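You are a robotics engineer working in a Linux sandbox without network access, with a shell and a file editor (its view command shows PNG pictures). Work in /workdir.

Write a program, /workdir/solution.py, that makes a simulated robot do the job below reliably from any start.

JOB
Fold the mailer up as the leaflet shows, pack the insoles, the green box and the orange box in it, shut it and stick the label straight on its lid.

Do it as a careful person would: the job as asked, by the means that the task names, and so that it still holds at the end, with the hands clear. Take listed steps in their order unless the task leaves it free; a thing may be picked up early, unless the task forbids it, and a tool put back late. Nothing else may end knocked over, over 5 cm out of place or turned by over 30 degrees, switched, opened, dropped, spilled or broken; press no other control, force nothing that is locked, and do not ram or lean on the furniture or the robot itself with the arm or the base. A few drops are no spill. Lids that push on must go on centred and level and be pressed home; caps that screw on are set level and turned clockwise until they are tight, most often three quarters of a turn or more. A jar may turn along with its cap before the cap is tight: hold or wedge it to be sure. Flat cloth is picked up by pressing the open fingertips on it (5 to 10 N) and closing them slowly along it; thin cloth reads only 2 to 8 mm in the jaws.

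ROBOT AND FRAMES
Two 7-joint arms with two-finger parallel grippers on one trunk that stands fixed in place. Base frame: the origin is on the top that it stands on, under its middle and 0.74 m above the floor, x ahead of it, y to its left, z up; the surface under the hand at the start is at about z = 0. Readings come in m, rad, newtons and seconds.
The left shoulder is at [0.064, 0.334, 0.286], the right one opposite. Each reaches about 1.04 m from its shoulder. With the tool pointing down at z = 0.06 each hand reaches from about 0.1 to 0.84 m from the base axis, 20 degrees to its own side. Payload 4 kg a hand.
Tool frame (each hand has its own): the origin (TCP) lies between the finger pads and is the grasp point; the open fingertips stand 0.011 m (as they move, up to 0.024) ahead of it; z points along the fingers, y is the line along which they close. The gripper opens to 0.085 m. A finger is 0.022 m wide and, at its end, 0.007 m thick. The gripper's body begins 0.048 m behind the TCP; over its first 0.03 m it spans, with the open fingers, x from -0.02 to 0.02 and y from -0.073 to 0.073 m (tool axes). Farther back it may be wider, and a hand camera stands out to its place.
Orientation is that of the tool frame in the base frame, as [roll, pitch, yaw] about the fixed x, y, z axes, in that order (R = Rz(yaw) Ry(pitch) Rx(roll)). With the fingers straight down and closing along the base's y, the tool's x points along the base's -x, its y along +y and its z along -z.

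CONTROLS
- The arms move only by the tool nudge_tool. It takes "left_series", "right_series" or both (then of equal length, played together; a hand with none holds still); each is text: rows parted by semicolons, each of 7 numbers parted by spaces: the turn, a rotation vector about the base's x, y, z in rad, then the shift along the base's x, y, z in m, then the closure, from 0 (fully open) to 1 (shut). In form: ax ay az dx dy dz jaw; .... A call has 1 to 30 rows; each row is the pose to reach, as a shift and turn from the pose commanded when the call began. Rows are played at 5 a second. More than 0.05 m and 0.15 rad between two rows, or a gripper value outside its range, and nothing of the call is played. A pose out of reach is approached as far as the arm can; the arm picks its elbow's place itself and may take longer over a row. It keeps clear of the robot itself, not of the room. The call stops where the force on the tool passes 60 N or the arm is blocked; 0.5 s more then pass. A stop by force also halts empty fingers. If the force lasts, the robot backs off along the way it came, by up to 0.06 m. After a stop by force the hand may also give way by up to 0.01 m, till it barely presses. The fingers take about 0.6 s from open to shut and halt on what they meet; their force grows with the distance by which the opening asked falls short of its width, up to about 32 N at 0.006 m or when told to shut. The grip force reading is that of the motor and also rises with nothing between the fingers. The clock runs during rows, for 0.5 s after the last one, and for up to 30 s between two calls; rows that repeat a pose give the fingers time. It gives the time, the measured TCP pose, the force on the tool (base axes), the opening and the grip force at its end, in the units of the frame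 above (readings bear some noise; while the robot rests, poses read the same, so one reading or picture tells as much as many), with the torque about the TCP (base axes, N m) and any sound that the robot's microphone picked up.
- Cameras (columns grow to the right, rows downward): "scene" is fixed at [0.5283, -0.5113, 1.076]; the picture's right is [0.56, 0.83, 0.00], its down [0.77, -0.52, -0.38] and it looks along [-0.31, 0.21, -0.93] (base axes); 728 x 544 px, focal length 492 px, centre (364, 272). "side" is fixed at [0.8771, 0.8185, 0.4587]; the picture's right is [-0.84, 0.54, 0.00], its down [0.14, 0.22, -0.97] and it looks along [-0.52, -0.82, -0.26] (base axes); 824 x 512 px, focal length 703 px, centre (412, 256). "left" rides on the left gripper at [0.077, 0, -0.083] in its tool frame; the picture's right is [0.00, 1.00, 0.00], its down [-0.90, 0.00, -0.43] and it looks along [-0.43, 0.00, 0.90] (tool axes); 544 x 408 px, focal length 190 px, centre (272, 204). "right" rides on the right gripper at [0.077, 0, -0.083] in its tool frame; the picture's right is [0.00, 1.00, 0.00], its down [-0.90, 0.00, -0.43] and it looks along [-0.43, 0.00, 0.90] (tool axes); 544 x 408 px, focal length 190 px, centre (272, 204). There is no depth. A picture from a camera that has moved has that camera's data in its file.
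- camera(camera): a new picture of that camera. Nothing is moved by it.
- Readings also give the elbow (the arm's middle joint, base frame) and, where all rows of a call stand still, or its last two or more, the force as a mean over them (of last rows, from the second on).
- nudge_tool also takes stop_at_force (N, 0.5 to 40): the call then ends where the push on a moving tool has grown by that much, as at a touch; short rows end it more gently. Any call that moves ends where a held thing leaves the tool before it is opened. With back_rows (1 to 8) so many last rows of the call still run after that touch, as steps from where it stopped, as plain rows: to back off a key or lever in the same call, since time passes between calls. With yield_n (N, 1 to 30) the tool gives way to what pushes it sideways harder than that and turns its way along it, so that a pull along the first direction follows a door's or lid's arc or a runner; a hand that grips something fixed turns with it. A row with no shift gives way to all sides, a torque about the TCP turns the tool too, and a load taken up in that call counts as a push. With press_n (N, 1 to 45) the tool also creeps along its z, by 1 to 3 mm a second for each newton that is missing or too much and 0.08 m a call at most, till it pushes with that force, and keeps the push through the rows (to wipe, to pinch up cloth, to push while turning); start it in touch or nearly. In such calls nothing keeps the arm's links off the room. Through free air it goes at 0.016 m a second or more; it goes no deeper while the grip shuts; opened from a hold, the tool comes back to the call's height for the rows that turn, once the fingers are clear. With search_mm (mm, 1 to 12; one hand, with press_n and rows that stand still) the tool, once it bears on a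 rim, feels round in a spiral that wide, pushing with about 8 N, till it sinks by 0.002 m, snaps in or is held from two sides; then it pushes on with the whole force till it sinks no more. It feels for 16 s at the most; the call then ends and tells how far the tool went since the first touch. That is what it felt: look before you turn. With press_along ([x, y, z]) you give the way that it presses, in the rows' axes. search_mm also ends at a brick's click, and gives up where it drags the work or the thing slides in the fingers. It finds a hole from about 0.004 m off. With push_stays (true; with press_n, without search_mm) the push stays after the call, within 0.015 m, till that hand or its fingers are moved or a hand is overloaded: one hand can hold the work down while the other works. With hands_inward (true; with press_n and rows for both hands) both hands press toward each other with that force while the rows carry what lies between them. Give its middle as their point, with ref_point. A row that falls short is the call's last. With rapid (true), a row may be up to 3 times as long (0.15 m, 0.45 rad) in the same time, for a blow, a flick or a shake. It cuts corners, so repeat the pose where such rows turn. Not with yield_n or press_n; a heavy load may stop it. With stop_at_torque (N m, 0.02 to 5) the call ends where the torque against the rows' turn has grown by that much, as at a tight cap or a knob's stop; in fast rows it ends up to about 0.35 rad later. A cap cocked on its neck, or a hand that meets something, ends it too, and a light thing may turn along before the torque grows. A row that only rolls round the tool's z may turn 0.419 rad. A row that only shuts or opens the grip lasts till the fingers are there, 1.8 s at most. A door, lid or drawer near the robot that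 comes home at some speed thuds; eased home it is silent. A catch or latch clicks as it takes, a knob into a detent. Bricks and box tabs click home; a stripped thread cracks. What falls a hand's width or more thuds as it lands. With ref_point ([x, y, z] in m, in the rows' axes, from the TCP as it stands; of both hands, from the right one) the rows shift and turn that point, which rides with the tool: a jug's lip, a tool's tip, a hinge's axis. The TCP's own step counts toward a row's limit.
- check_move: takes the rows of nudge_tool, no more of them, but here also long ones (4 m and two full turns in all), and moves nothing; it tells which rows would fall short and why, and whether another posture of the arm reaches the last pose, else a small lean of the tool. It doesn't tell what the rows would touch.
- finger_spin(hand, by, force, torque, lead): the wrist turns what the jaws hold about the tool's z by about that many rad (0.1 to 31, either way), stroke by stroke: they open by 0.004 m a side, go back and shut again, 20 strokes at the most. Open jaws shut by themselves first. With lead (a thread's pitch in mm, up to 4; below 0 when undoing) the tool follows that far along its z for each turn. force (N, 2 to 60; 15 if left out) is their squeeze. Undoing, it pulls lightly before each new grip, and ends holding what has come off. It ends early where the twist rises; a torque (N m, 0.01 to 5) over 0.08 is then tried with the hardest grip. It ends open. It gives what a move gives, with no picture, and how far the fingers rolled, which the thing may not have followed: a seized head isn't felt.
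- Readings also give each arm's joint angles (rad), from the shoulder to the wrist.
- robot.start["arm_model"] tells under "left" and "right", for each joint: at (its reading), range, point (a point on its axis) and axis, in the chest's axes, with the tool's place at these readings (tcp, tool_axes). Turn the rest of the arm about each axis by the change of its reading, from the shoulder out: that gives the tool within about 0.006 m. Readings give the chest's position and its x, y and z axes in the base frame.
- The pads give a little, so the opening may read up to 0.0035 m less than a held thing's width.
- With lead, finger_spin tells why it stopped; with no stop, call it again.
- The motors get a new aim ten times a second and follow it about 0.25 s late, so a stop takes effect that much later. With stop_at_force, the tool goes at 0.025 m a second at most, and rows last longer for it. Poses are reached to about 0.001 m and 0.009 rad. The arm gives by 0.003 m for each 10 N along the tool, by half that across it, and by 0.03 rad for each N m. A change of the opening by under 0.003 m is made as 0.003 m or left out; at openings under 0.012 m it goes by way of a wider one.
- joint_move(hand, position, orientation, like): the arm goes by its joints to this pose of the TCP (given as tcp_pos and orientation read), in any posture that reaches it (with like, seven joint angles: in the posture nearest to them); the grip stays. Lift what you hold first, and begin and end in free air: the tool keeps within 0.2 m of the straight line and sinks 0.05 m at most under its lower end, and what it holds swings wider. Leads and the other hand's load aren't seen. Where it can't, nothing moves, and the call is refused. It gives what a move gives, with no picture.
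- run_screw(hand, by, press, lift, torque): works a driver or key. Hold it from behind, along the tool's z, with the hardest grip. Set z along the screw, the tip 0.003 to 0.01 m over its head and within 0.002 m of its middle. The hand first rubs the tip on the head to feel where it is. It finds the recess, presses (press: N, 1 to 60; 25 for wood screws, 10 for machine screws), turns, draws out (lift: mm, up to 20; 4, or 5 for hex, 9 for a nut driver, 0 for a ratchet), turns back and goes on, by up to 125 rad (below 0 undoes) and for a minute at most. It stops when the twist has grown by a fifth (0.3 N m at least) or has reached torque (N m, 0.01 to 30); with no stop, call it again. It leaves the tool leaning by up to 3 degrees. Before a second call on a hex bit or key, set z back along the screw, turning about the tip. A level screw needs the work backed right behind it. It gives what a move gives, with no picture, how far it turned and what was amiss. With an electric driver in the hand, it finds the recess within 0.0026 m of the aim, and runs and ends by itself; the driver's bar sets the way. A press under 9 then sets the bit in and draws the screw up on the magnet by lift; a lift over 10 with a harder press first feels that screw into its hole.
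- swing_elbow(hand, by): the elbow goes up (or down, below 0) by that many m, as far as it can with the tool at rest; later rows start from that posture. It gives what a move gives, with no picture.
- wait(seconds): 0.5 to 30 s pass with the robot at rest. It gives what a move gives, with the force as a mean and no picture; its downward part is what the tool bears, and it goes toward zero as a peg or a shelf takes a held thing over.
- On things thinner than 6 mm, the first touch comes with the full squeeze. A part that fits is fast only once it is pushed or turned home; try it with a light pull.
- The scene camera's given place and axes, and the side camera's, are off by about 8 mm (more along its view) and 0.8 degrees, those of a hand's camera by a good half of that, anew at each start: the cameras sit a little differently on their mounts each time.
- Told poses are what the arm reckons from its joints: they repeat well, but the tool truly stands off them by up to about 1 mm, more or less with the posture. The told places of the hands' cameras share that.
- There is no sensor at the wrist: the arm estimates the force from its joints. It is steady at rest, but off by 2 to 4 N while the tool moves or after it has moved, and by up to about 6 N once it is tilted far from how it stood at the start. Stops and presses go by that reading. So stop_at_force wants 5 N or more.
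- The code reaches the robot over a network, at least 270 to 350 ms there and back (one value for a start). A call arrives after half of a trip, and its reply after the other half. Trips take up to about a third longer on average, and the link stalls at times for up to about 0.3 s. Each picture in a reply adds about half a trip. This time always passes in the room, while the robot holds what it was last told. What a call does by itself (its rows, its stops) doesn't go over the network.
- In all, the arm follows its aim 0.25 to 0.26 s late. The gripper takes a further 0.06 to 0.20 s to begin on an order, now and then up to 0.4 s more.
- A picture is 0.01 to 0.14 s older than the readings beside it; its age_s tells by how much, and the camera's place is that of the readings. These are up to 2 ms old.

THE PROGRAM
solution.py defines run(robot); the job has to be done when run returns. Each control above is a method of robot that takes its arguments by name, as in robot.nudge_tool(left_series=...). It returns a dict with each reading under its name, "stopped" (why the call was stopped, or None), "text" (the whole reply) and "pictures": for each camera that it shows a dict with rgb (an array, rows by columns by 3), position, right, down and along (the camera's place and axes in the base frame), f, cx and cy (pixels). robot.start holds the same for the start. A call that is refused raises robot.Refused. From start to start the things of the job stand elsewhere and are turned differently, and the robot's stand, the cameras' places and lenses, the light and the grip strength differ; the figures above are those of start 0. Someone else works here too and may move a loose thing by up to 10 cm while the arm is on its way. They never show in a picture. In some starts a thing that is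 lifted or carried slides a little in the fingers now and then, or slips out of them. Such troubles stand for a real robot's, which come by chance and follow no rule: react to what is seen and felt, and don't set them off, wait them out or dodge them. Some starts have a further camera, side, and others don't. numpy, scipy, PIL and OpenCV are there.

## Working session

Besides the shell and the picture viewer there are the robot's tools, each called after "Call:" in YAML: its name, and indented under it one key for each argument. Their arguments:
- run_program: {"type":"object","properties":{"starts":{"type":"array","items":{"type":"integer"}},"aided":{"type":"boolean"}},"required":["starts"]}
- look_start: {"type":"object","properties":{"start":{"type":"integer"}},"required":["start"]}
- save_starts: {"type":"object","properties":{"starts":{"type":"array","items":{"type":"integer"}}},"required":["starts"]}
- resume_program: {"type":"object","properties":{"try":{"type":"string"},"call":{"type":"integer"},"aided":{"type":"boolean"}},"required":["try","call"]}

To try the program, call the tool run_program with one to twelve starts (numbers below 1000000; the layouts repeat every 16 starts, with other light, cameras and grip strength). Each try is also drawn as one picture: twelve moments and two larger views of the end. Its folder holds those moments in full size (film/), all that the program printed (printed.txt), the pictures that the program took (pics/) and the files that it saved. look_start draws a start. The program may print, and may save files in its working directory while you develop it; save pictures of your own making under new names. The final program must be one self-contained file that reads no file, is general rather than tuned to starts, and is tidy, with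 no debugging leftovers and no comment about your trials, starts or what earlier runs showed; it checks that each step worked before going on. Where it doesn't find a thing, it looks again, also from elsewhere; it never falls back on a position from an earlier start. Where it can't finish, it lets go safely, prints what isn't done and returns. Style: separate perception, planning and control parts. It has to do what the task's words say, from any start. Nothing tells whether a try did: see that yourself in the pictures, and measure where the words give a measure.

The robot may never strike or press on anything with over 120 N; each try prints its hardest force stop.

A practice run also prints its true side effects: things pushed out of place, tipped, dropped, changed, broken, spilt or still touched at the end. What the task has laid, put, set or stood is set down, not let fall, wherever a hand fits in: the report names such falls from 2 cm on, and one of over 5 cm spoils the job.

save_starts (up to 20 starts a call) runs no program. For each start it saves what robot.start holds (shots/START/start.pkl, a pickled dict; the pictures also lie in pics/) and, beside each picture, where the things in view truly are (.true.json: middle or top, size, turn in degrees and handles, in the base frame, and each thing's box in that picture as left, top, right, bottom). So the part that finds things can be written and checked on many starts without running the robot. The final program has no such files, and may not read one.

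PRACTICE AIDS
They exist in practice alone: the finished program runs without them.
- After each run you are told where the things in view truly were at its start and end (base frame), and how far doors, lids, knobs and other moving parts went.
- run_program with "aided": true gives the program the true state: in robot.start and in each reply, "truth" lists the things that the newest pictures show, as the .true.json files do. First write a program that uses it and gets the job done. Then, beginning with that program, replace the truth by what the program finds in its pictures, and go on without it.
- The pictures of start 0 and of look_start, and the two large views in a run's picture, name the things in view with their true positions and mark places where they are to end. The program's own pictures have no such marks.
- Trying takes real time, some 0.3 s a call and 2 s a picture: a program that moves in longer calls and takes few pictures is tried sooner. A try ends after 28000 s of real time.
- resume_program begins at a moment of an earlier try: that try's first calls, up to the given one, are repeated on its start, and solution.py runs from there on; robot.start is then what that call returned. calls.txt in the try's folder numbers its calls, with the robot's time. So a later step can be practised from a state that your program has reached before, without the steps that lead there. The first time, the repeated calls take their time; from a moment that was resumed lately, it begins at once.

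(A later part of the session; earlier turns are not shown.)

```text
truly, parts that move: mailer right lid wing turns from 90 (shut) to 0 (open) degrees: 0 at the start, -23 to 157.7 on the way, 90.4 at the end; mailer right back ear turns from 90 (shut) to 0 (open) degrees: 0 at the start, -34.5 to 160 on the way, 90 at the end; mailer tuck flap turns from 90 (shut) to 0 (open) degrees: -0 at the start, -0 to 137.4 on the way, 88.3 at the end; mailer right inner wall turns from 90 (shut) to 0 (open) degrees: -0 at the start, -0 to 116.9 on the way, 87.7 at the end; mailer lid turns from 90 (shut) to 0 (open) degrees: -0 at the start, -49.4 to 91.5 on the way, 91.3 at the end; mailer right wall top turns from 90 (shut) to 0 (open) degrees: -0 at the start, -0.9 to 99 on the way, 91.6 at the end; mailer right outer wall turns from 90 (shut) to 0 (open) degrees: -0 at the start, -0.1 to 90.6 on the way, 89.6 at the end; mailer back wall turns from 90 (shut) to 0 (open) degrees: -0 at the start, -0 to 150.1 on the way, 91.2 at the end
All steps are done.

start 340008: the program ran to its end; ended at 568 s after 124 calls; force stops 1, the hardest at 60 N; side effects: none; picture: runs/092_start340008/film.png
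truly, at the start (base frame, m): mailer middle [0.103, 0.165, 0.002], turned -75.0 degrees; insoles middle [0.259, 0.51, 0.017], turned -102.0 degrees; mailer inside top [0.107, 0.166, 0.003], turned -75.0 degrees; green box middle [0.18, 0.527, 0.017], turned -102.0 degrees; orange box middle [0.097, 0.544, 0.017], turned -102.0 degrees; label middle [0.152, -0.126, 0.075], turned -65.0 degrees; mailer leaflet middle [0.481, 0.157, 0.133], turned -100.0 degrees; mailer right lid wing middle [0.282, 0.106, 0.002], turned to 0.0 degrees (shut 90.0, open 0.0); label feeder middle [0.197, -0.105, 0.038], turned -65.0 degrees; mailer right back ear middle [0.207, 0.078, 0.002], turned to 0.0 degrees (shut 90.0, open 0.0); mailer tuck flap middle [0.327, 0.226, 0.002], turned to -0.0 degrees (shut 90.0, open 0.0); mailer right inner wall middle [0.153, -0.019, 0.002], turned to -0.0 degrees (shut 90.0, open 0.0); mailer lid middle [0.255, 0.206, 0.002], turned to -0.0 degrees (shut 90.0, open 0.0); mailer right wall top middle [0.144, 0.013, 0.002], turned to -0.0 degrees (shut 90.0, open 0.0); mailer right outer wall middle [0.135, 0.045, 0.002], turned to -0.0 degrees (shut 90.0, open 0.0); work t-shirt middle [0.352, 0.832, 0.048], its own corners (two of the hem, then the upper outer ends) [[0.361, 0.738, 0.008], [0.333, 0.842, 0.006], [0.481, 0.751, 0.016], [0.293, 0.763, 0.005]], the middle of its top edge [0.385, 0.942, 0.008], 12% lying open
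truly, at the end (base frame, m): mailer middle [0.11, 0.168, 0.002], turned -75.0 degrees; insoles middle [0.259, 0.51, 0.017], turned -102.0 degrees; mailer inside top [0.114, 0.169, 0.003], turned -75.0 degrees; green box middle [0.18, 0.527, 0.017], turned -102.0 degrees; orange box middle [0.097, 0.544, 0.017], turned -102.0 degrees; label middle [0.152, -0.126, 0.075], turned -65.0 degrees; mailer right outer wall middle [0.141, 0.048, 0.002], turned to 0.1 degrees (shut 90.0, open 0.0); mailer right back ear middle [0.213, 0.08, 0.002], turned to 0.1 degrees (shut 90.0, open 0.0); mailer right wall top middle [0.15, 0.015, 0.002], turned to -0.0 degrees (shut 90.0, open 0.0); mailer right inner wall middle [0.158, -0.017, 0.002], turned to -0.0 degrees (shut 90.0, open 0.0); mailer right front ear middle [0.063, 0.041, 0.003], turned to 0.0 degrees (shut 90.0, open 0.0); mailer back wall middle [0.187, 0.188, 0.002], turned to 0.0 degrees (shut 90.0, open 0.0); mailer front wall middle [0.033, 0.148, 0.003], turned to 2.2 degrees (shut 90.0, open 0.0); mailer right lid wing middle [0.288, 0.107, 0.002], turned to 0.0 degrees (shut 90.0, open 0.0); label feeder middle [0.197, -0.105, 0.038], turned -65.0 degrees; mailer lid middle [0.262, 0.208, 0.002], turned to 0.0 degrees (shut 90.0, open 0.0)
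truly, parts that move: mailer right lid wing turns from 90 (shut) to 0 (open) degrees: 0 at the start, 0 to 0 on the way, 0 at the end; mailer right back ear turns from 90 (shut) to 0 (open) degrees: 0 at the start, 0 to 0.1 on the way, 0.1 at the end; mailer tuck flap turns from 90 (shut) to 0 (open) degrees: -0 at the start, -0 to -0 on the way, -0 at the end; mailer right inner wall turns from 90 (shut) to 0 (open) degrees: -0 at the start, -0.1 to -0 on the way, -0 at the end; mailer lid turns from 90 (shut) to 0 (open) degrees: -0 at the start, -0 to -0 on the way, 0 at the end; mailer right wall top turns from 90 (shut) to 0 (open) degrees: -0 at the start, -0.1 to -0 on the way, -0 at the end; mailer right outer wall turns from 90 (shut) to 0 (open) degrees: -0 at the start, -0 to 0.3 on the way, 0.1 at the end; mailer left lid wing turns from 90 (shut) to 0 (open) degrees: 0 at the start, 0 to 0.1 on the way, 0.1 at the end
While trying to fold the front wall up: stopped in row 10 (right hand): the force on the tool passed its limit at 60 N (the readings are from after the stop); the commanded pose is now the measured one
While trying to fold the front wall up: the mailer is not where it was
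While trying to fold the front wall up: the mailer is not where it was
While trying to fold the front wall up: the mailer is not where it was
While trying to fold the front wall up: the mailer is not where it was
Not done: fold the front wall up; fold the back wall up; fold the first side in; fold the second side in; pack the insoles; pack the green box; pack the orange box; fold the tuck flap and the first wing in; fold the second wing in; shut the lid; stick the label on; make sure that the lid stays shut

start 350010: the program ran to its end; ended at 716 s after 291 calls; force stops 0; side effects: none; picture: runs/092_start350010/film.png
truly, at the start (base frame, m): mailer middle [0.211, -0.173, 0.002], turned 65.0 degrees; insoles middle [0.039, -0.554, 0.017], turned 93.0 degrees; mailer inside top [0.207, -0.171, 0.003], turned 65.0 degrees; green box middle [0.119, -0.55, 0.017], turned 93.0 degrees; orange box middle [0.204, -0.546, 0.017], turned 93.0 degrees; label middle [0.179, 0.145, 0.075], turned 99.0 degrees; mailer right inner wall middle [0.291, 0.001, 0.002], turned to -0.0 degrees (shut 90.0, open 0.0); mailer right wall top middle [0.277, -0.029, 0.002], turned to -0.0 degrees (shut 90.0, open 0.0); mailer right front ear middle [0.328, -0.104, 0.002], turned to -0.0 degrees (shut 90.0, open 0.0); mailer right outer wall middle [0.263, -0.06, 0.002], turned to -0.0 degrees (shut 90.0, open 0.0); mailer right back ear middle [0.187, -0.039, 0.002], turned to 0.0 degrees (shut 90.0, open 0.0); mailer front wall middle [0.283, -0.206, 0.002], turned to 0.0 degrees (shut 90.0, open 0.0); label feeder middle [0.129, 0.137, 0.038], turned 99.0 degrees; mailer right lid wing middle [0.112, -0.013, 0.002], turned to 0.0 degrees (shut 90.0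, open 0.0); mailer back wall middle [0.139, -0.14, 0.002], turned to -0.0 degrees (shut 90.0, open 0.0); mailer lid middle [0.068, -0.107, 0.002], turned to -0.0 degrees (shut 90.0, open 0.0)
truly, at the end (base frame, m): mailer middle [0.253, -0.146, 0.002], turned 106.0 degrees; insoles middle [0.254, -0.146, 0.011], turned -69.0 degrees; mailer inside top [0.249, -0.147, 0.003], turned 106.0 degrees; green box middle [0.253, -0.145, 0.027], turned -74.0 degrees; orange box middle [0.254, -0.145, 0.043], turned -74.0 degrees; label middle [0.253, -0.147, 0.062], turned 105.0 degrees; mailer left wall top middle [0.278, -0.233, 0.062], turned to 92.8 degrees (shut 90.0, open 0.0); mailer left outer wall middle [0.278, -0.236, 0.032], turned to 89.6 degrees (shut 90.0, open 0.0); mailer left lid wing middle [0.274, -0.225, 0.038], turned to 89.8 degrees (shut 90.0, open 0.0); mailer right front ear middle [0.255, -0.052, 0.031], turned to 89.4 degrees (shut 90.0, open 0.0); mailer left inner wall middle [0.276, -0.229, 0.033], turned to 86.5 degrees (shut 90.0, open 0.0); mailer right wall top middle [0.228, -0.059, 0.062], turned to 91.2 degrees (shut 90.0, open 0.0); mailer left front ear middle [0.304, -0.225, 0.031], turned to 89.5 degrees (shut 90.0, open 0.0); mailer left back ear middle [0.251, -0.24, 0.03], turned to 90.0 degrees (shut 90.0, open 0.0); mailer right lid wing middle [0.229, -0.068, 0.038], turned to 92.5 degrees (shut 90.0, open 0.0); mailer right outer wall middle [0.227, -0.056, 0.032], turned to 89.5 degrees (shut 90.0, open 0.0)
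truly, parts that move: mailer right inner wall turns from 90 (shut) to 0 (open) degrees: -0 at the start, -0 to 119.5 on the way, 88.1 at the end; mailer right wall top turns from 90 (shut) to 0 (open) degrees: -0 at the start, -0 to 98.6 on the way, 91.2 at the end; mailer right front ear turns from 90 (shut) to 0 (open) degrees: -0 at the start, -27.6 to 163.7 on the way, 89.4 at the end; mailer right outer wall turns from 90 (shut) to 0 (open) degrees: -0 at the start, -0 to 90.5 on the way, 89.5 at the end; mailer right back ear turns from 90 (shut) to 0 (open) degrees: 0 at the start, -12.6 to 156.6 on the way, 89.4 at the end; mailer front wall turns from 90 (shut) to 0 (open) degrees: 0 at the start, 0 to 146.3 on the way, 89.2 at the end; mailer right lid wing turns from 90 (shut) to 0 (open) degrees: 0 at the start, 0 to 161.6 on the way, 92.5 at the end; mailer back wall turns from 90 (shut) to 0 (open) degrees: -0 at the start, -0 to 148.9 on the way, 91.2 at the end
All steps are done.

start 360011: the program ran to its end; ended at 762 s after 305 calls; force stops 0; side effects: none; picture: runs/092_start360011/film.png
truly, at the start (base frame, m): mailer middle [0.221, -0.19, 0.002], turned 127.0 degrees; insoles middle [0.053, -0.553, 0.017], turned 78.0 degrees; mailer inside top [0.218, -0.193, 0.003], turned 127.0 degrees; green box middle [0.132, -0.57, 0.017], turned 78.0 degrees; orange box middle [0.215, -0.588, 0.017], turned 78.0 degrees; label middle [0.228, 0.147, 0.075], turned 83.0 degrees; work t-shirt middle [-0.052, -0.832, 0.048], its own corners (two of the hem, then the upper outer ends) [[-0.061, -0.738, 0.008], [-0.033, -0.842, 0.006], [-0.181, -0.751, 0.016], [0.007, -0.763, 0.005]], the middle of its top edge [-0.085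, -0.942, 0.008], 12% lying open; laundry tub middle [-0.075, -0.84, 0.043], turned -180.0 degrees; goods board middle [0.127, -0.569, 0.005], turned 78.0 degrees; mailer front wall middle [0.285, -0.143, 0.002], turned to 0.0 degrees (shut 90.0, open 0.0); mailer right front ear middle [0.217, -0.055, 0.002], turned to -0.0 degrees (shut 90.0, open 0.0); mailer left front ear middle [0.35, -0.233, 0.002], turned to -0.0 degrees (shut 90.0, open 0.0); label feeder middle [0.179, 0.153, 0.038], turned 83.0 degrees; mailer right outer wall middle [0.147, -0.091, 0.002], turned to -0.0 degrees (shut 90.0, open 0.0); mailer right wall top middle [0.127, -0.063, 0.002], turned to -0.0 degrees (shut 90.0, open 0.0); mailer right inner wall middle [0.107, -0.037, 0.002], turned to -0.0 degrees (shut 90.0, open 0.0)
truly, at the end (base frame, m): mailer middle [0.251, -0.148, 0.002], turned 107.0 degrees; insoles middle [0.253, -0.151, 0.011], turned -68.0 degrees; mailer inside top [0.247, -0.149, 0.003], turned 107.0 degrees; green box middle [0.251, -0.148, 0.027], turned -73.0 degrees; orange box middle [0.25, -0.148, 0.043], turned 107.0 degrees; label middle [0.251, -0.149, 0.063], turned 107.0 degrees; mailer left wall top middle [0.277, -0.234, 0.062], turned to 93.6 degrees (shut 90.0, open 0.0); mailer left outer wall middle [0.278, -0.238, 0.032], turned to 89.6 degrees (shut 90.0, open 0.0); mailer left lid wing middle [0.273, -0.227, 0.038], turned to 90.4 degrees (shut 90.0, open 0.0); mailer right front ear middle [0.251, -0.054, 0.031], turned to 89.4 degrees (shut 90.0, open 0.0); mailer left inner wall middle [0.276, -0.231, 0.032], turned to 85.8 degrees (shut 90.0, open 0.0); mailer right wall top middle [0.225, -0.062, 0.062], turned to 92.1 degrees (shut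 90.0, open 0.0); mailer left front ear middle [0.304, -0.226, 0.031], turned to 89.4 degrees (shut 90.0, open 0.0); mailer left back ear middle [0.251, -0.242, 0.03], turned to 89.4 degrees (shut 90.0, open 0.0); mailer right lid wing middle [0.226, -0.071, 0.038], turned to 91.9 degrees (shut 90.0, open 0.0); mailer right outer wall middle [0.224, -0.059, 0.032], turned to 89.6 degrees (shut 90.0, open 0.0)
truly, parts that move: mailer front wall turns from 90 (shut) to 0 (open) degrees: 0 at the start, 0 to 144 on the way, 89.2 at the end; mailer right front ear turns from 90 (shut) to 0 (open) degrees: -0 at the start, -21.1 to 167 on the way, 89.4 at the end; mailer left front ear turns from 90 (shut) to 0 (open) degrees: -0 at the start, -21.1 to 164.7 on the way, 89.4 at the end; mailer right outer wall turns from 90 (shut) to 0 (open) degrees: -0 at the start, -0 to 90.6 on the way, 89.6 at the end; mailer right wall top turns from 90 (shut) to 0 (open) degrees: -0 at the start, -0 to 98.8 on the way, 92.1 at the end; mailer right inner wall turns from 90 (shut) to 0 (open) degrees: -0 at the start, -0 to 111 on the way, 87.2 at the end; mailer left inner wall turns from 90 (shut) to 0 (open) degrees: -0 at the start, -0 to 109.4 on the way, 85.8 at the end; mailer left wall top turns from 90 (shut) to 0 (open) degrees: -0 at the start, -1 to 98.6 on the way, 93.6 at the end
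All steps are done.

start 370013: the program ran to its end; ended at 715 s after 298 calls; force stops 0; side effects: none; picture: runs/092_start370013/film.png
truly, at the start (base frame, m): mailer middle [0.214, -0.193, 0.002], turned 73.0 degrees; insoles middle [0.198, -0.72, 0.017], turned 178.0 degrees; mailer inside top [0.21, -0.192, 0.003], turned 73.0 degrees; green box middle [0.201, -0.64, 0.017], turned 178.0 degrees; orange box middle [0.204, -0.555, 0.017], turned 178.0 degrees; label middle [0.189, 0.149, 0.075], turned 75.0 degrees; work t-shirt middle [-0.052, -0.832, 0.048], its own corners (two of the hem, then the upper outer ends) [[-0.061, -0.738, 0.008], [-0.033, -0.842, 0.006], [-0.181, -0.751, 0.016], [0.007, -0.763, 0.005]], the middle of its top edge [-0.085, -0.942, 0.008], 12% lying open; goods board middle [0.201, -0.645, 0.005], turned 178.0 degrees; mailer right front ear middle [0.321, -0.109, 0.002], turned to -0.0 degrees (shut 90.0, open 0.0); laundry tub middle [-0.075, -0.84, 0.043], turned -180.0 degrees; mailer right inner wall middle [0.269, -0.01, 0.002], turned to -0.0 degrees (shut 90.0, open 0.0); mailer right wall top middle [0.259, -0.042, 0.002], turned to -0.0 degrees (shut 90.0, open 0.0); mailer right outer wall middle [0.25, -0.074, 0.002], turned to -0.0 degrees (shut 90.0, open 0.0); mailer front wall middle [0.29, -0.216, 0.002], turned to 0.0 degrees (shut 90.0, open 0.0); mailer right back ear middle [0.171, -0.064, 0.002], turned to 0.0 degrees (shut 90.0, open 0.0); mailer left front ear middle [0.256, -0.322, 0.002], turned to -0.0 degrees (shut 90.0, open 0.0)
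truly, at the end (base frame, m): mailer middle [0.253, -0.146, 0.002], turned 105.0 degrees; insoles middle [0.257, -0.146, 0.011], turned -71.0 degrees; mailer inside top [0.249, -0.147, 0.003], turned 105.0 degrees; green box middle [0.255, -0.143, 0.027], turned -76.0 degrees; orange box middle [0.256, -0.144, 0.043], turned -75.0 degrees; label middle [0.255, -0.147, 0.062], turned 105.0 degrees; mailer left wall top middle [0.277, -0.233, 0.062], turned to 92.8 degrees (shut 90.0, open 0.0); mailer left outer wall middle [0.278, -0.236, 0.032], turned to 89.6 degrees (shut 90.0, open 0.0); mailer left lid wing middle [0.273, -0.225, 0.038], turned to 90.9 degrees (shut 90.0, open 0.0); mailer left inner wall middle [0.276, -0.229, 0.033], turned to 86.5 degrees (shut 90.0, open 0.0); mailer right front ear middle [0.256, -0.051, 0.031], turned to 89.4 degrees (shut 90.0, open 0.0); mailer right wall top middle [0.229, -0.059, 0.062], turned to 91.1 degrees (shut 90.0, open 0.0); mailer left front ear middle [0.304, -0.225, 0.031], turned to 89.9 degrees (shut 90.0, open 0.0); mailer left back ear middle [0.251, -0.24, 0.03], turned to 90.0 degrees (shut 90.0, open 0.0); mailer right lid wing middle [0.23, -0.068, 0.038], turned to 91.4 degrees (shut 90.0, open 0.0); mailer right outer wall middle [0.228, -0.056, 0.032], turned to 89.5 degrees (shut 90.0, open 0.0)
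truly, parts that move: mailer right front ear turns from 90 (shut) to 0 (open) degrees: -0 at the start, -26.5 to 164.5 on the way, 89.4 at the end; mailer right inner wall turns from 90 (shut) to 0 (open) degrees: -0 at the start, -0 to 112.7 on the way, 88.2 at the end; mailer right wall top turns from 90 (shut) to 0 (open) degrees: -0 at the start, -0 to 99 on the way, 91.1 at the end; mailer right outer wall turns from 90 (shut) to 0 (open) degrees: -0 at the start, -0 to 90.5 on the way, 89.5 at the end; mailer front wall turns from 90 (shut) to 0 (open) degrees: 0 at the start, 0 to 145.9 on the way, 89.2 at the end; mailer right back ear turns from 90 (shut) to 0 (open) degrees: 0 at the start, -14.9 to 158.7 on the way, 89.4 at the end; mailer left front ear turns from 90 (shut) to 0 (open) degrees: -0 at the start, -26.5 to 164.1 on the way, 89.9 at the end; mailer left inner wall turns from 90 (shut) to 0 (open) degrees: -0 at the start, -0 to 114.2 on the way, 86.5 at the end
All steps are done.

start 380015: the program ran to its end; ended at 702 s after 301 calls; force stops 0; side effects: none; picture: runs/092_start380015/film.png
truly, at the start (base frame, m): mailer middle [0.152, -0.175, 0.002], turned 79.0 degrees; insoles middle [-0.008, -0.566, 0.017], turned 87.0 degrees; mailer inside top [0.148, -0.174, 0.003], turned 79.0 degrees; green box middle [0.072, -0.571, 0.017], turned 87.0 degrees; orange box middle [0.157, -0.576, 0.017], turned 87.0 degrees; label middle [0.108, 0.165, 0.075], turned 115.0 degrees; work t-shirt middle [-0.102, -0.832, 0.048], its own corners (two of the hem, then the upper outer ends) [[-0.111, -0.738, 0.008], [-0.083, -0.842, 0.006], [-0.231, -0.751, 0.016], [-0.043, -0.763, 0.005]], the middle of its top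 edge [-0.135, -0.942, 0.008], 12% lying open; laundry tub middle [-0.125, -0.84, 0.043], turned -180.0 degrees; goods board middle [0.067, -0.571, 0.005], turned 87.0 degrees; mailer right front ear middle [0.25, -0.081, 0.002], turned to -0.0 degrees (shut 90.0, open 0.0); mailer front wall middle [0.23, -0.19, 0.002], turned to 0.0 degrees (shut 90.0, open 0.0); mailer right wall top middle [0.182, -0.02, 0.002], turned to -0.0 degrees (shut 90.0, open 0.0); mailer right outer wall middle [0.176, -0.053, 0.002], turned to -0.0 degrees (shut 90.0, open 0.0); mailer right inner wall middle [0.189, 0.012, 0.002], turned to -0.0 degrees (shut 90.0, open 0.0)
truly, at the end (base frame, m): mailer middle [0.255, -0.148, 0.002], turned 98.0 degrees; insoles middle [0.254, -0.148, 0.011], turned -77.0 degrees; mailer inside top [0.251, -0.149, 0.003], turned 98.0 degrees; green box middle [0.254, -0.146, 0.027], turned -81.0 degrees; orange box middle [0.253, -0.146, 0.043], turned -82.0 degrees; label middle [0.255, -0.148, 0.062], turned 98.0 degrees; mailer left wall top middle [0.268, -0.237, 0.062], turned to 92.4 degrees (shut 90.0, open 0.0); mailer left outer wall middle [0.268, -0.241, 0.032], turned to 89.6 degrees (shut 90.0, open 0.0); mailer left lid wing middle [0.265, -0.229, 0.038], turned to 90.3 degrees (shut 90.0, open 0.0); mailer right front ear middle [0.269, -0.055, 0.031], turned to 89.4 degrees (shut 90.0, open 0.0); mailer right wall top middle [0.242, -0.059, 0.062], turned to 92.1 degrees (shut 90.0, open 0.0); mailer left inner wall middle [0.267, -0.233, 0.033], turned to 86.9 degrees (shut 90.0, open 0.0); mailer left front ear middle [0.295, -0.233, 0.031], turned to 89.4 degrees (shut 90.0, open 0.0); mailer left back ear middle [0.241, -0.241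, 0.03], turned to 89.4 degrees (shut 90.0, open 0.0); mailer right lid wing middle [0.241, -0.067, 0.038], turned to 91.1 degrees (shut 90.0, open 0.0); mailer right outer wall middle [0.241, -0.055, 0.032], turned to 89.6 degrees (shut 90.0, open 0.0)
truly, parts that move: mailer right front ear turns from 90 (shut) to 0 (open) degrees: -0 at the start, -26.7 to 164.9 on the way, 89.4 at the end; mailer front wall turns from 90 (shut) to 0 (open) degrees: 0 at the start, 0 to 146 on the way, 89.2 at the end; mailer right wall top turns from 90 (shut) to 0 (open) degrees: -0 at the start, -0 to 98.8 on the way, 92.1 at the end; mailer right outer wall turns from 90 (shut) to 0 (open) degrees: -0 at the start, -0 to 90.5 on the way, 89.6 at the end; mailer right inner wall turns from 90 (shut) to 0 (open) degrees: -0 at the start, -0 to 112 on the way, 87.2 at the end; mailer left front ear turns from 90 (shut) to 0 (open) degrees: -0 at the start, -26.7 to 164.9 on the way, 89.4 at the end; mailer left inner wall turns from 90 (shut) to 0 (open) degrees: -0 at the start, -0 to 112.3 on the way, 86.9 at the end; mailer left wall top turns from 90 (shut) to 0 (open) degrees: -0 at the start, -1 to 98.9 on the way, 92.4 at the end
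All steps are done.

start 390001: the program ran to its end; ended at 736 s after 301 calls; force stops 0; side effects: none; picture: runs/092_start390001/film.png
truly, at the start (base frame, m): mailer middle [0.157, -0.172, 0.002], turned 106.0 degrees; insoles middle [0.182, -0.628, 0.017], turned -173.0 degrees; mailer inside top [0.153, -0.173, 0.003], turned 106.0 degrees; green box middle [0.173, -0.548, 0.017], turned -173.0 degrees; orange box middle [0.163, -0.463, 0.017], turned -173.0 degrees; label middle [0.107, 0.163, 0.075], turned 62.0 degrees; work t-shirt middle [-0.102, -0.782, 0.048], its own corners (two of the hem, then the upper outer ends) [[-0.111, -0.688, 0.008], [-0.083, -0.792, 0.006], [-0.231, -0.701, 0.016], [-0.043, -0.713, 0.005]], the middle of its top edge [-0.135, -0.892, 0.008], 12% lying open; goods board middle [0.173, -0.553, 0.005], turned -173.0 degrees; laundry tub middle [-0.125, -0.79, 0.043], turned -180.0 degrees; mailer front wall middle [0.233, -0.15, 0.002], turned to 0.0 degrees (shut 90.0, open 0.0); mailer left front ear middle [0.263, -0.257, 0.002], turned to -0.0 degrees (shut 90.0, open 0.0)
truly, at the end (base frame, m): mailer middle [0.256, -0.143, 0.002], turned 98.0 degrees; insoles middle [0.257, -0.145, 0.011], turned -77.0 degrees; mailer inside top [0.252, -0.144, 0.003], turned 98.0 degrees; green box middle [0.256, -0.141, 0.027], turned -82.0 degrees; orange box middle [0.256, -0.145, 0.043], turned -82.0 degrees; label middle [0.259, -0.141, 0.062], turned 96.0 degrees; mailer left wall top middle [0.269, -0.232, 0.062], turned to 93.1 degrees (shut 90.0, open 0.0); mailer right wall top middle [0.244, -0.054, 0.062], turned to 91.1 degrees (shut 90.0, open 0.0); mailer right front ear middle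 [0.272, -0.05, 0.031], turned to 89.4 degrees (shut 90.0, open 0.0); mailer left outer wall middle [0.269, -0.236, 0.032], turned to 89.6 degrees (shut 90.0, open 0.0); mailer left lid wing middle [0.266, -0.224, 0.038], turned to 90.2 degrees (shut 90.0, open 0.0); mailer left inner wall middle [0.268, -0.229, 0.033], turned to 86.2 degrees (shut 90.0, open 0.0); mailer left front ear middle [0.296, -0.228, 0.031], turned to 89.6 degrees (shut 90.0, open 0.0); mailer left back ear middle [0.242, -0.236, 0.03], turned to 90.0 degrees (shut 90.0, open 0.0); mailer right lid wing middle [0.244, -0.063, 0.038], turned to 91.3 degrees (shut 90.0, open 0.0); mailer right outer wall middle [0.244, -0.05, 0.032], turned to 89.5 degrees (shut 90.0, open 0.0)
truly, parts that move: mailer front wall turns from 90 (shut) to 0 (open) degrees: 0 at the start, 0 to 145.8 on the way, 89.2 at the end; mailer left front ear turns from 90 (shut) to 0 (open) degrees: -0 at the start, -26.2 to 161.2 on the way, 89.6 at the end; mailer left inner wall turns from 90 (shut) to 0 (open) degrees: -0 at the start, -0 to 119.4 on the way, 86.2 at the end; mailer left wall top turns from 90 (shut) to 0 (open) degrees: -0 at the start, -1.1 to 98.3 on the way, 93.1 at the end; mailer left outer wall turns from 90 (shut) to 0 (open) degrees: -0 at the start, -0.1 to 90.5 on the way, 89.6 at the end; mailer left back ear turns from 90 (shut) to 0 (open) degrees: 0 at the start, -31.5 to 164.1 on the way, 90 at the end; mailer right front ear turns from 90 (shut) to 0 (open) degrees: -0 at the start, -26.2 to 163.8 on the way, 89.4 at the end; mailer right outer wall turns from 90 (shut) to 0 (open) degrees: -0 at the start, -0 to 90.6 on the way, 89.5 at the end
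All steps are done.

start 420007: the program ran to its end; ended at 749 s after 304 calls; force stops 0; side effects: none; picture: runs/092_start420007/film.png
truly, at the start (base frame, m): mailer middle [0.197, -0.252, 0.002], turned 80.0 degrees; insoles middle [-0.003, -0.633, 0.017], turned 96.0 degrees; mailer inside top [0.193, -0.251, 0.003], turned 80.0 degrees; green box middle [0.077, -0.625, 0.017], turned 96.0 degrees; orange box middle [0.162, -0.617, 0.017], turned 96.0 degrees; label middle [0.187, 0.048, 0.075], turned 81.0 degrees; mailer left front ear middle [0.254, -0.375, 0.002], turned to -0.0 degrees (shut 90.0, open 0.0); mailer left inner wall middle [0.164, -0.44, 0.002], turned to -0.0 degrees (shut 90.0, open 0.0); mailer left wall top middle [0.169, -0.407, 0.002], turned to -0.0 degrees (shut 90.0, open 0.0); mailer left outer wall middle [0.175, -0.374, 0.002], turned to -0.0 degrees (shut 90.0, open 0.0); mailer right front ear middle [0.293, -0.156, 0.002], turned to -0.0 degrees (shut 90.0, open 0.0); mailer front wall middle [0.275, -0.265, 0.002], turned to 0.0 degrees (shut 90.0, open 0.0)
truly, at the end (base frame, m): mailer middle [0.253, -0.146, 0.002], turned 105.0 degrees; insoles middle [0.255, -0.147, 0.011], turned -70.0 degrees; mailer inside top [0.25, -0.147, 0.003], turned 105.0 degrees; green box middle [0.253, -0.145, 0.027], turned -74.0 degrees; orange box middle [0.24, -0.148, 0.043], turned -75.0 degrees; label middle [0.255, -0.146, 0.062], turned 106.0 degrees; mailer left wall top middle [0.277, -0.233, 0.062], turned to 91.9 degrees (shut 90.0, open 0.0); mailer left outer wall middle [0.278, -0.236, 0.032], turned to 89.6 degrees (shut 90.0, open 0.0); mailer left lid wing middle [0.273, -0.225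, 0.038], turned to 89.4 degrees (shut 90.0, open 0.0); mailer left inner wall middle [0.276, -0.229, 0.033], turned to 87.4 degrees (shut 90.0, open 0.0); mailer right front ear middle [0.257, -0.051, 0.031], turned to 89.4 degrees (shut 90.0, open 0.0); mailer right wall top middle [0.23, -0.058, 0.062], turned to 91.2 degrees (shut 90.0, open 0.0); mailer left front ear middle [0.304, -0.225, 0.031], turned to 89.4 degrees (shut 90.0, open 0.0); mailer left back ear middle [0.251, -0.24, 0.03], turned to 89.4 degrees (shut 90.0, open 0.0); mailer right lid wing middle [0.231, -0.068, 0.038], turned to 92.0 degrees (shut 90.0, open 0.0); mailer right outer wall middle [0.229, -0.055, 0.032], turned to 89.5 degrees (shut 90.0, open 0.0)
truly, parts that move: mailer left front ear turns from 90 (shut) to 0 (open) degrees: -0 at the start, -27.2 to 163.6 on the way, 89.4 at the end; mailer left inner wall turns from 90 (shut) to 0 (open) degrees: -0 at the start, -0 to 116.9 on the way, 87.4 at the end; mailer left wall top turns from 90 (shut) to 0 (open) degrees: -0 at the start, -1 to 98.8 on the way, 91.9 at the end; mailer left outer wall turns from 90 (shut) to 0 (open) degrees: -0 at the start, -0 to 90.6 on the way, 89.6 at the end; mailer right front ear turns from 90 (shut) to 0 (open) degrees: -0 at the start, -27.2 to 165.6 on the way, 89.4 at the end; mailer front wall turns from 90 (shut) to 0 (open) degrees: 0 at the start, 0 to 146.2 on the way, 89.2 at the end; mailer left back ear turns from 90 (shut) to 0 (open) degrees: 0 at the start, -32.1 to 161.8 on the way, 89.4 at the end; mailer back wall turns from 90 (shut) to 0 (open) degrees: -0 at the start, -0 to 149.5 on the way, 91.2 at the end
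All steps are done.

start 430012: the program ran to its end; ended at 730 s after 304 calls; force stops 0; side effects: none; picture: runs/092_start430012/film.png
truly, at the start (base frame, m): mailer middle [0.223, -0.235, 0.002], turned 81.0 degrees; insoles middle [0.243, -0.715, 0.017], turned -177.0 degrees; mailer inside top [0.219, -0.234, 0.003], turned 81.0 degrees; green box middle [0.24, -0.634, 0.017], turned -177.0 degrees; orange box middle [0.236, -0.549, 0.017], turned -177.0 degrees; label middle [0.194, 0.05, 0.075], turned 75.0 degrees; goods board middle [0.24, -0.639, 0.005], turned -177.0 degrees; work t-shirt middle [-0.052, -0.882, 0.048], its own corners (two of the hem, then the upper outer ends) [[-0.061, -0.788, 0.008], [-0.033, -0.892, 0.006], [-0.181, -0.801, 0.016], [0.007, -0.813, 0.005]], the middle of its top edge [-0.085, -0.992, 0.008], 12% lying open; mailer right front ear middle [0.318, -0.138, 0.002], turned to -0.0 degrees (shut 90.0, open 0.0); laundry tub middle [-0.075, -0.89, 0.043], turned -180.0 degrees; mailer right inner wall middle [0.253, -0.047, 0.002], turned to -0.0 degrees (shut 90.0, open 0.0); mailer right wall top middle [0.248, -0.079, 0.002], turned to -0.0 degrees (shut 90.0, open 0.0); mailer right outer wall middle [0.243, -0.113, 0.002], turned to -0.0 degrees (shut 90.0, open 0.0)
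truly, at the end (base frame, m): mailer middle [0.251, -0.148, 0.002], turned 106.0 degrees; insoles middle [0.254, -0.151, 0.011], turned -68.0 degrees; mailer inside top [0.247, -0.149, 0.003], turned 106.0 degrees; green box middle [0.253, -0.148, 0.027], turned -74.0 degrees; orange box middle [0.252, -0.148, 0.043], turned -73.0 degrees; label middle [0.252, -0.148, 0.062], turned 106.0 degrees; mailer left wall top middle [0.276, -0.234, 0.062], turned to 93.1 degrees (shut 90.0, open 0.0); mailer left outer wall middle [0.277, -0.237, 0.032], turned to 89.6 degrees (shut 90.0, open 0.0); mailer left lid wing middle [0.273, -0.226, 0.038], turned to 90.4 degrees (shut 90.0, open 0.0); mailer right front ear middle [0.252, -0.053, 0.031], turned to 89.4 degrees (shut 90.0, open 0.0); mailer right wall top middle [0.225, -0.061, 0.062], turned to 91.8 degrees (shut 90.0, open 0.0); mailer left inner wall middle [0.275, -0.23, 0.033], turned to 86.2 degrees (shut 90.0, open 0.0); mailer left front ear middle [0.303, -0.226, 0.031], turned to 89.4 degrees (shut 90.0, open 0.0); mailer left back ear middle [0.251, -0.242, 0.03], turned to 89.4 degrees (shut 90.0, open 0.0); mailer right lid wing middle [0.226, -0.07, 0.038], turned to 90.9 degrees (shut 90.0, open 0.0); mailer right outer wall middle [0.225, -0.058, 0.032], turned to 89.6 degrees (shut 90.0, open 0.0)
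truly, parts that move: mailer right front ear turns from 90 (shut) to 0 (open) degrees: -0 at the start, -26.6 to 159.2 on the way, 89.4 at the end; mailer right inner wall turns from 90 (shut) to 0 (open) degrees: -0 at the start, -0 to 111.4 on the way, 87.5 at the end; mailer right wall top turns from 90 (shut) to 0 (open) degrees: -0 at the start, -0 to 98.9 on the way, 91.8 at the end; mailer right outer wall turns from 90 (shut) to 0 (open) degrees: -0 at the start, -0 to 90.5 on the way, 89.6 at the end; mailer left front ear turns from 90 (shut) to 0 (open) degrees: -0 at the start, -26.6 to 165.3 on the way, 89.4 at the end; mailer left inner wall turns from 90 (shut) to 0 (open) degrees: -0 at the start, -0 to 110.2 on the way, 86.2 at the end; mailer left wall top turns from 90 (shut) to 0 (open) degrees: -0 at the start, -1.1 to 98.3 on the way, 93.1 at the end; mailer left outer wall turns from 90 (shut) to 0 (open) degrees: -0 at the start, -0.1 to 90.5 on the way, 89.6 at the end
All steps are done.

start 440009: the program ran to its end; ended at 745 s after 302 calls; force stops 0; side effects: none; picture: runs/092_start440009/film.png
truly, at the start (base frame, m): mailer middle [0.208, -0.274, 0.002], turned 117.0 degrees; insoles middle [0.094, -0.622, 0.017], turned 92.0 degrees; mailer inside top [0.205, -0.276, 0.003], turned 117.0 degrees; green box middle [0.175, -0.62, 0.017], turned 92.0 degrees; orange box middle [0.26, -0.618, 0.017], turned 92.0 degrees; label middle [0.201, 0.096, 0.075], turned 104.0 degrees; goods board middle [0.17, -0.62, 0.005], turned 92.0 degrees; work t-shirt middle [-0.052, -0.882, 0.048], its own corners (two of the hem, then the upper outer ends) [[-0.061, -0.788, 0.008], [-0.033, -0.892, 0.006], [-0.181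, -0.801, 0.016], [0.007, -0.813, 0.005]], the middle of its top edge [-0.085, -0.992, 0.008], 12% lying open; laundry tub middle [-0.075, -0.89, 0.043], turned -180.0 degrees; mailer left lid wing middle [0.116, -0.439, 0.002], turned to 0.0 degrees (shut 90.0, open 0.0); mailer right front ear middle [0.227, -0.14, 0.002], turned to -0.0 degrees (shut 90.0, open 0.0); mailer front wall middle [0.279, -0.238, 0.002], turned to 0.0 degrees (shut 90.0, open 0.0); mailer left back ear middle [0.19, -0.409, 0.002], turned to 0.0 degrees (shut 90.0, open 0.0); mailer tuck flap middle [0.002, -0.381, 0.002], turned to -0.0 degrees (shut 90.0, open 0.0); mailer left front ear middle [0.329, -0.338, 0.002], turned to -0.0 degrees (shut 90.0, open 0.0)
truly, at the end (base frame, m): mailer middle [0.252, -0.146, 0.002], turned 106.0 degrees; insoles middle [0.254, -0.151, 0.011], turned -68.0 degrees; mailer inside top [0.248, -0.148, 0.003], turned 106.0 degrees; green box middle [0.252, -0.145, 0.027], turned -74.0 degrees; orange box middle [0.251, -0.146, 0.043], turned -74.0 degrees; label middle [0.251, -0.147, 0.062], turned 107.0 degrees; mailer left wall top middle [0.277, -0.233, 0.062], turned to 92.4 degrees (shut 90.0, open 0.0); mailer left outer wall middle [0.277, -0.236, 0.032], turned to 89.6 degrees (shut 90.0, open 0.0); mailer right front ear middle [0.254, -0.052, 0.031], turned to 89.4 degrees (shut 90.0, open 0.0); mailer right wall top middle [0.227, -0.06, 0.062], turned to 91.7 degrees (shut 90.0, open 0.0); mailer left lid wing middle [0.273, -0.226, 0.038], turned to 90.0 degrees (shut 90.0, open 0.0); mailer left inner wall middle [0.275, -0.229, 0.033], turned to 86.9 degrees (shut 90.0, open 0.0); mailer left front ear middle [0.303, -0.225, 0.031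], turned to 89.4 degrees (shut 90.0, open 0.0); mailer left back ear middle [0.251, -0.24, 0.03], turned to 89.4 degrees (shut 90.0, open 0.0); mailer right lid wing middle [0.228, -0.069, 0.038], turned to 92.9 degrees (shut 90.0, open 0.0); mailer right outer wall middle [0.226, -0.057, 0.032], turned to 89.6 degrees (shut 90.0, open 0.0)
truly, parts that move: mailer left lid wing turns from 90 (shut) to 0 (open) degrees: 0 at the start, -21.9 to 157.9 on the way, 90 at the end; mailer right front ear turns from 90 (shut) to 0 (open) degrees: -0 at the start, -23.2 to 162.2 on the way, 89.4 at the end; mailer front wall turns from 90 (shut) to 0 (open) degrees: 0 at the start, 0 to 144.8 on the way, 89.2 at the end; mailer left back ear turns from 90 (shut) to 0 (open) degrees: 0 at the start, -33.1 to 162.2 on the way, 89.4 at the end; mailer tuck flap turns from 90 (shut) to 0 (open) degrees: -0 at the start, -0 to 137.7 on the way, 88.2 at the end; mailer left front ear turns from 90 (shut) to 0 (open) degrees: -0 at the start, -23.2 to 164.1 on the way, 89.4 at the end; mailer left inner wall turns from 90 (shut) to 0 (open) degrees: -0 at the start, -0 to 111.7 on the way, 86.9 at the end; mailer left wall top turns from 90 (shut) to 0 (open) degrees: -0 at the start, -1 to 99 on the way, 92.4 at the end
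All steps are done.
```

```bash
cd /workdir; cp solution.py good_092.py; rm -rf src_bak9; cp -r src src_bak9; for s in 320008 340008; do head -52 runs/092_start$s/calls.txt | awk '{printf "%s:%s:%s ", $1,$2,substr($4,1,3)}'; echo; ls runs/092_start$s/pics | grep png | head -24 | tr '\n' ' '; echo; done; cat src/h_eyes.py src/e_card.py
```

```text
1:6.4:joi 2:7.5:nud 3:7.8:cam 4:19.3:joi 5:20.4:nud 6:20.8:cam 7:23.8:cam 8:24.4:cam 9:34.2:joi 10:35.4:nud 11:35.8:cam 12:39.7:joi 13:40.8:nud 14:41.1:cam 15:44.0:cam 16:44.7:cam 17:81.8:joi 18:88.7:nud 19:89.0:cam 20:89.6:cam 21:101.9:nud 22:103.0:nud 23:103.4:cam 24:115.3:nud 25:116.7:nud 26:118.2:nud 27:120.7:nud 28:121.1:cam 29:121.6:cam 30:134.6:nud 31:136.7:nud 32:138.5:nud 33:140.2:nud 34:142.2:nud 35:144.1:nud 36:151.1:joi 37:152.8:nud 38:162.0:joi 39:163.6:nud 40:163.9:cam 41:164.4:cam 42:201.6:joi 43:208.4:nud 44:208.8:cam 45:209.3:cam 46:220.8:nud 47:223.0:nud 48:224.7:nud 49:226.3:nud 50:228.6:nud 51:230.4:nud 52:237.4:joi 
000_left.png 000_right.png 000_scene.png 000_side.png 004_left.png 008_right.png 009_left.png 010_right.png 015_left.png 019_right.png 020_right.png 021_left.png 026_right.png 027_left.png 031_left.png 037_right.png 038_left.png 054_right.png 055_left.png 059_right.png 060_left.png 073_right.png 075_left.png 079_right.png 
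1:6.2:joi 2:7.3:nud 3:7.7:cam 4:19.3:joi 5:20.4:nud 6:20.7:cam 7:23.0:cam 8:23.5:cam 9:33.2:joi 10:34.2:nud 11:34.6:cam 12:37.9:joi 13:38.9:nud 14:39.3:cam 15:41.9:cam 16:42.5:cam 17:79.6:joi 18:86.5:nud 19:86.8:cam 20:87.4:cam 21:99.1:nud 22:100.1:nud 23:100.5:cam 24:112.7:nud 25:113.9:nud 26:115.4:nud 27:117.9:nud 28:118.2:cam 29:118.8:cam 30:131.6:nud 31:132.7:nud 32:133.1:cam 33:144.3:nud 34:145.6:nud 35:147.0:nud 36:149.5:nud 37:149.8:cam 38:150.4:cam 39:161.9:nud 40:163.0:nud 41:163.3:cam 42:171.4:nud 43:173.2:nud 44:175.4:nud 45:177.5:nud 46:179.2:nud 47:181.2:nud 48:183.1:nud 49:189.7:joi 50:191.2:nud 51:200.2:joi 52:201.8:nud 
000_left.png 000_right.png 000_scene.png 000_side.png 004_left.png 008_right.png 009_left.png 010_right.png 014_left.png 018_right.png 019_right.png 020_left.png 025_right.png 026_left.png 030_left.png 036_right.png 037_left.png 042_left.png 048_right.png 049_left.png 053_left.png 069_right.png 070_left.png 074_right.png 


# ======================================================================================================
# Perception: what the job asks to see
# ======================================================================================================


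class Eyes:
    """Finds the things in pictures of the hand cameras. What is not found comes back as None."""

    def __init__(self, first_pictures, mirrored):
        self.card = Card()
        self.things = flat_things(mirrored)
        self.open_pictures = {hand: [first_pictures[hand]] if hand in first_pictures else [] for hand in HANDS}
        self.mounts = {}

    def calibrate(self, hand, picture, pose):
        """Learns where a camera sits, from one more picture with its gripper open, and tells whether that worked."""
        self.open_pictures[hand].append(picture)
        if mount := find_mount(self.open_pictures[hand], pose):
            self.mounts[hand] = mount
        return hand in self.mounts

    def view(self, hand, picture, poses):
        pose, (position, axes) = poses[hand], self.mounts[hand]
        balls = [hand_balls(poses[each])[:GRIPPER_BALLS if each == hand else None] for each in HANDS]
        return View(picture, pose.tcp + pose.axes @ position, pose.axes @ axes, np.vstack(balls))

    def search_mailer(self, views, folds):
        """The place of the mailer, anywhere on the bench."""
        outlines = [1000 * corners[:, :2] for corners in panel_corners(folds).values()]
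        matches = Map(views, CARD, *BENCH).matches([(kraft, outlines)], 90, 4)
        fit = max((self.card.fit(views, place, folds, widely=bool(folds)) for place, _ in matches),
                  key=lambda fit: fit.score)
        return Place(*fit.values[:3]) if fit.support > (0.42 if folds else 0.33) else None

    def find_mailer(self, views, place, folds, outcomes):
        """The mailer's place, near where it was, and the angles of the folds that may have changed.
        The first of the outcomes is the meant one; another has to fit clearly better."""
        fresh = set().union(*outcomes)
        fits = [self.card.fit(views, place, {**folds, **outcome}, fresh) for outcome in outcomes]
        fit = max(fits, key=lambda fit: fit.support + 0.02 * (fit is fits[0]))
        if fit.support < 0.46:
            moved = self.card.fit(views, place, {**folds, **outcomes[0]}, fresh, widely=True)
            if moved.support > max(fit.support + 0.04, 0.42) and moved.score > fit.score:
                fit = moved
        angles = dict(zip(self.card.names[1:], fit.values[3:]))
        return Place(*fit.values[:3]) if fit.support > 0.32 else None, {name: angles[name] for name in fresh}

    @staticmethod
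    def find_leaflet(views, blank):
        """The place of the leaflet, if it stands close behind the flat mailer."""
        width, run, height = LEAFLET
        sheet = outline_pieces(np.array([vec(x, y, 0) for x, y in rectangle(1, 1, 0, 0.5)]), longest=0.05)
        sheet = sheet @ [(width, 0, 0), (0, run, height), (0, 0, 0)]
        rough = Fit(views, lambda values: Place(*values).to_base(sheet), leaflet_evidence,
                    [blank.origin[0] + 0.3, blank.origin[1], -np.pi / 2], [0.05, 0.12, 0.15])
        fits = rough.rivals(4, [0, 1, 2], 8, 13, 40)
        for fit in fits:
            fit.refine(roughness=2)
        fit = max(fits, key=lambda fit: fit.score)
        return Place(*fit.values) if fit.support > 0.4 else None

    def find_goods(self, views, goods, foot=BOARD, around=None):
        return self.things[goods.name].find(views, around, foot + GOODS_HEIGHT, 0.005)

    def lies_in_mailer(self, views, goods, foot, mailer):
        """Whether the main colour of one of the goods shows well inside the mailer's walls, however it leans."""
        plane = Map(views, foot + GOODS_HEIGHT, mailer, (0.13, 0.13))
        shade, _ = self.things[goods.name].pattern[0]
        points = mailer.to_own(plane.points[plane.shaded(shade) > 0.9])[:, :2]
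        points = points[np.all(abs(points) < mm(115, 50), axis=1)]
        room = mm(100, 58) - vec(goods.length, goods.width) / 2
        return len(points) * CELL ** 2 > 0.028 ** 2 and np.all(abs(points.mean(axis=0)) < room)

    def find_label(self, views, around=None):
        """The place of the label on its feeder."""
        seen = self.things["label"].find(views, around, FEEDER_HEIGHT, 0, FEEDER)
        return seen and seen.place

    def find_stuck_label(self, views, mailer):
        seen = self.things["label"].find(views, mailer, RIM, 0)
        return seen and seen.place

    def find_held_label(self, views, hand, grip):
        """How the fingers hold the label, in its frame, given the hand's pose and the grip that was meant."""
        label = self.things["label"]

        def model(values):
            sag = turn_by(vec(*values[3:], 0))
            from_fingers = Place(*values[:3]).to_base(label.flat - grip.tip + HELD_OFFSET)
            return from_fingers @ (hand.axes @ grip.axes.T @ sag).T + hand.tip

        fit = Fit(views, model, label.evidence, [0, 0, 0, *HELD_SAG], [0.004, 0.004, 0.15, 0.015, 0.015])
        fit.search([0, 1, 2], 3, 11, 40)
        fit.refine()
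        x, y, yaw = fit.values[:3]
        return grip.shifted(-vec(x, y, 0)).turned(turn(Z, -yaw), grip.tip) if fit.support > 0.35 else None


# ======================================================================================================
# Perception: the mailer
# ======================================================================================================


def card_evidence(colours, widths):
    light, tint = step_in(brightness(colours), 0.8, 0.05), step_in(redness(colours), 1.8, 0.03)
    half = np.where(widths > 0.5, np.maximum(widths, 2.2), 0) / 2
    rims = (abs(beyond(light, widths / 2 - half)) + abs(beyond(light, widths / 2 + half))) / 2
    return 0.8 * rims - 0.4 * beyond(tint, widths) - 0.12


class Card:
    """The mailer's edges, at any place and with any folds."""

    def __init__(self):
        self.names = list(PANELS)
        self.map = np.full((1200, 1200), 255, np.uint8)  # the panels of the blank, in half millimetres
        for k, panel in enumerate(PANELS.values()):
            cv2.fillPoly(self.map, [np.int32(2 * np.array(panel.outline) + 600)], k)
        pieces, owners = [], []
        for k, panel in enumerate(PANELS.values()):
            for piece in self.around(panel.outline):
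                beside = self.panel_at(piece[2])
                if beside == 255:
                    pieces.append(piece)
                    owners.append((k, k))
                elif self.names[beside] == panel.parent:
                    middle = piece[:2].mean(axis=0)
                    for height in (-0.002, 0.0025):
                        pieces.append(np.array([*piece[:2], middle + height / 2 * Z, middle]) + height * Z)
                        owners.append((k, beside))
        for piece in np.concatenate([self.around(slot) for slot in SLOTS]):
            piece[2] = piece[0] + piece[1] - piece[2]
            pieces.append(piece)
            owners.append((0, 0))
        self.flat, self.owners = np.array(pieces), np.array(owners, int).T

    @staticmethod
    def around(outline):
        return outline_pieces(np.array([mm(x, y, 0) + CARD / 2 * Z for x, y in outline]), CARD)

    def panel_at(self, points):
        x, y = np.moveaxis(np.clip(np.rint(2000 * points[..., :2]) + 600, 0, 1199).astype(int), -1, 0)
        return self.map[y, x]

    def frames(self, values):
        """The panels' turns and shifts in the base frame; values are the place and then the folds."""
        place = Place(*values[:3])
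        axes, shifts = map(np.array, zip(*folded(dict(zip(self.names[1:], values[3:]))).values()))
        return place.axes @ axes, place.to_base(shifts)

    def pieces(self, values):
        """A crease's two edges, outside and inside, lie halfway between where its two panels would take them."""
        axes, shifts = (part[self.owners].mean(axis=0) for part in self.frames(values))
        return self.flat @ axes.transpose(0, 2, 1) + shifts[:, None]

    def unhidden(self, values, pieces, view):
        axes, shifts = self.frames(values)
        middle = pieces[:, :2].mean(axis=1)
        up = pieces[:, 3] - middle
        rim = pieces[:, 2] + 1.2 * up * np.sign((up * (view.position - middle)).sum(axis=1, keepdims=True))
        points, eye = (rim - shifts[:, None]) @ axes, (view.position - shifts[:, None]) @ axes
        crease = self.owners[0] != self.owners[1]
        hidden = crease & (values[2 + self.owners[0]] < 40)
        for face in (0, CARD):
            share = (face - points[..., 2:]) / (eye - points + 1e-9)[..., 2:]
            met = self.panel_at(points + share * (eye - points)) == np.arange(len(axes))[:, None]
            met[self.owners[0], np.arange(len(pieces))] &= crease
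            hidden |= (met & (abs(share[..., 0] - 0.5) < 0.5)).any(axis=0)
        return ~hidden

    def fit(self, views, place, folds, fresh=(), widely=False):
        """Fits the mailer within about 12 mm of a place, or widely around it.
        The fresh folds may be far from the given angles."""
        names = self.names[1:]
        spreads = (0.045, 0.045, 0.25) if widely else (0.005, 0.005, 0.035)
        rough = Fit(views, self.pieces, card_evidence,
                    [*place.origin[:2], place.yaw, *(folds.get(name, 0) for name in names)],
                    [*spreads, *(8 if name in fresh else 2.5 * (name in folds) for name in names)], self.unhidden)
        fits = rough.rivals(4, [0, 1, 2], *((8, 13, 40) if widely else (2, 9, 24)))
        for fit in fits:
            for k, name in enumerate(names, 3):
                if name in fresh:
                    fit.search([k], 5, 9, 20, span=3)
            fit.refine()
        return max(fits, key=lambda fit: fit.score)
```

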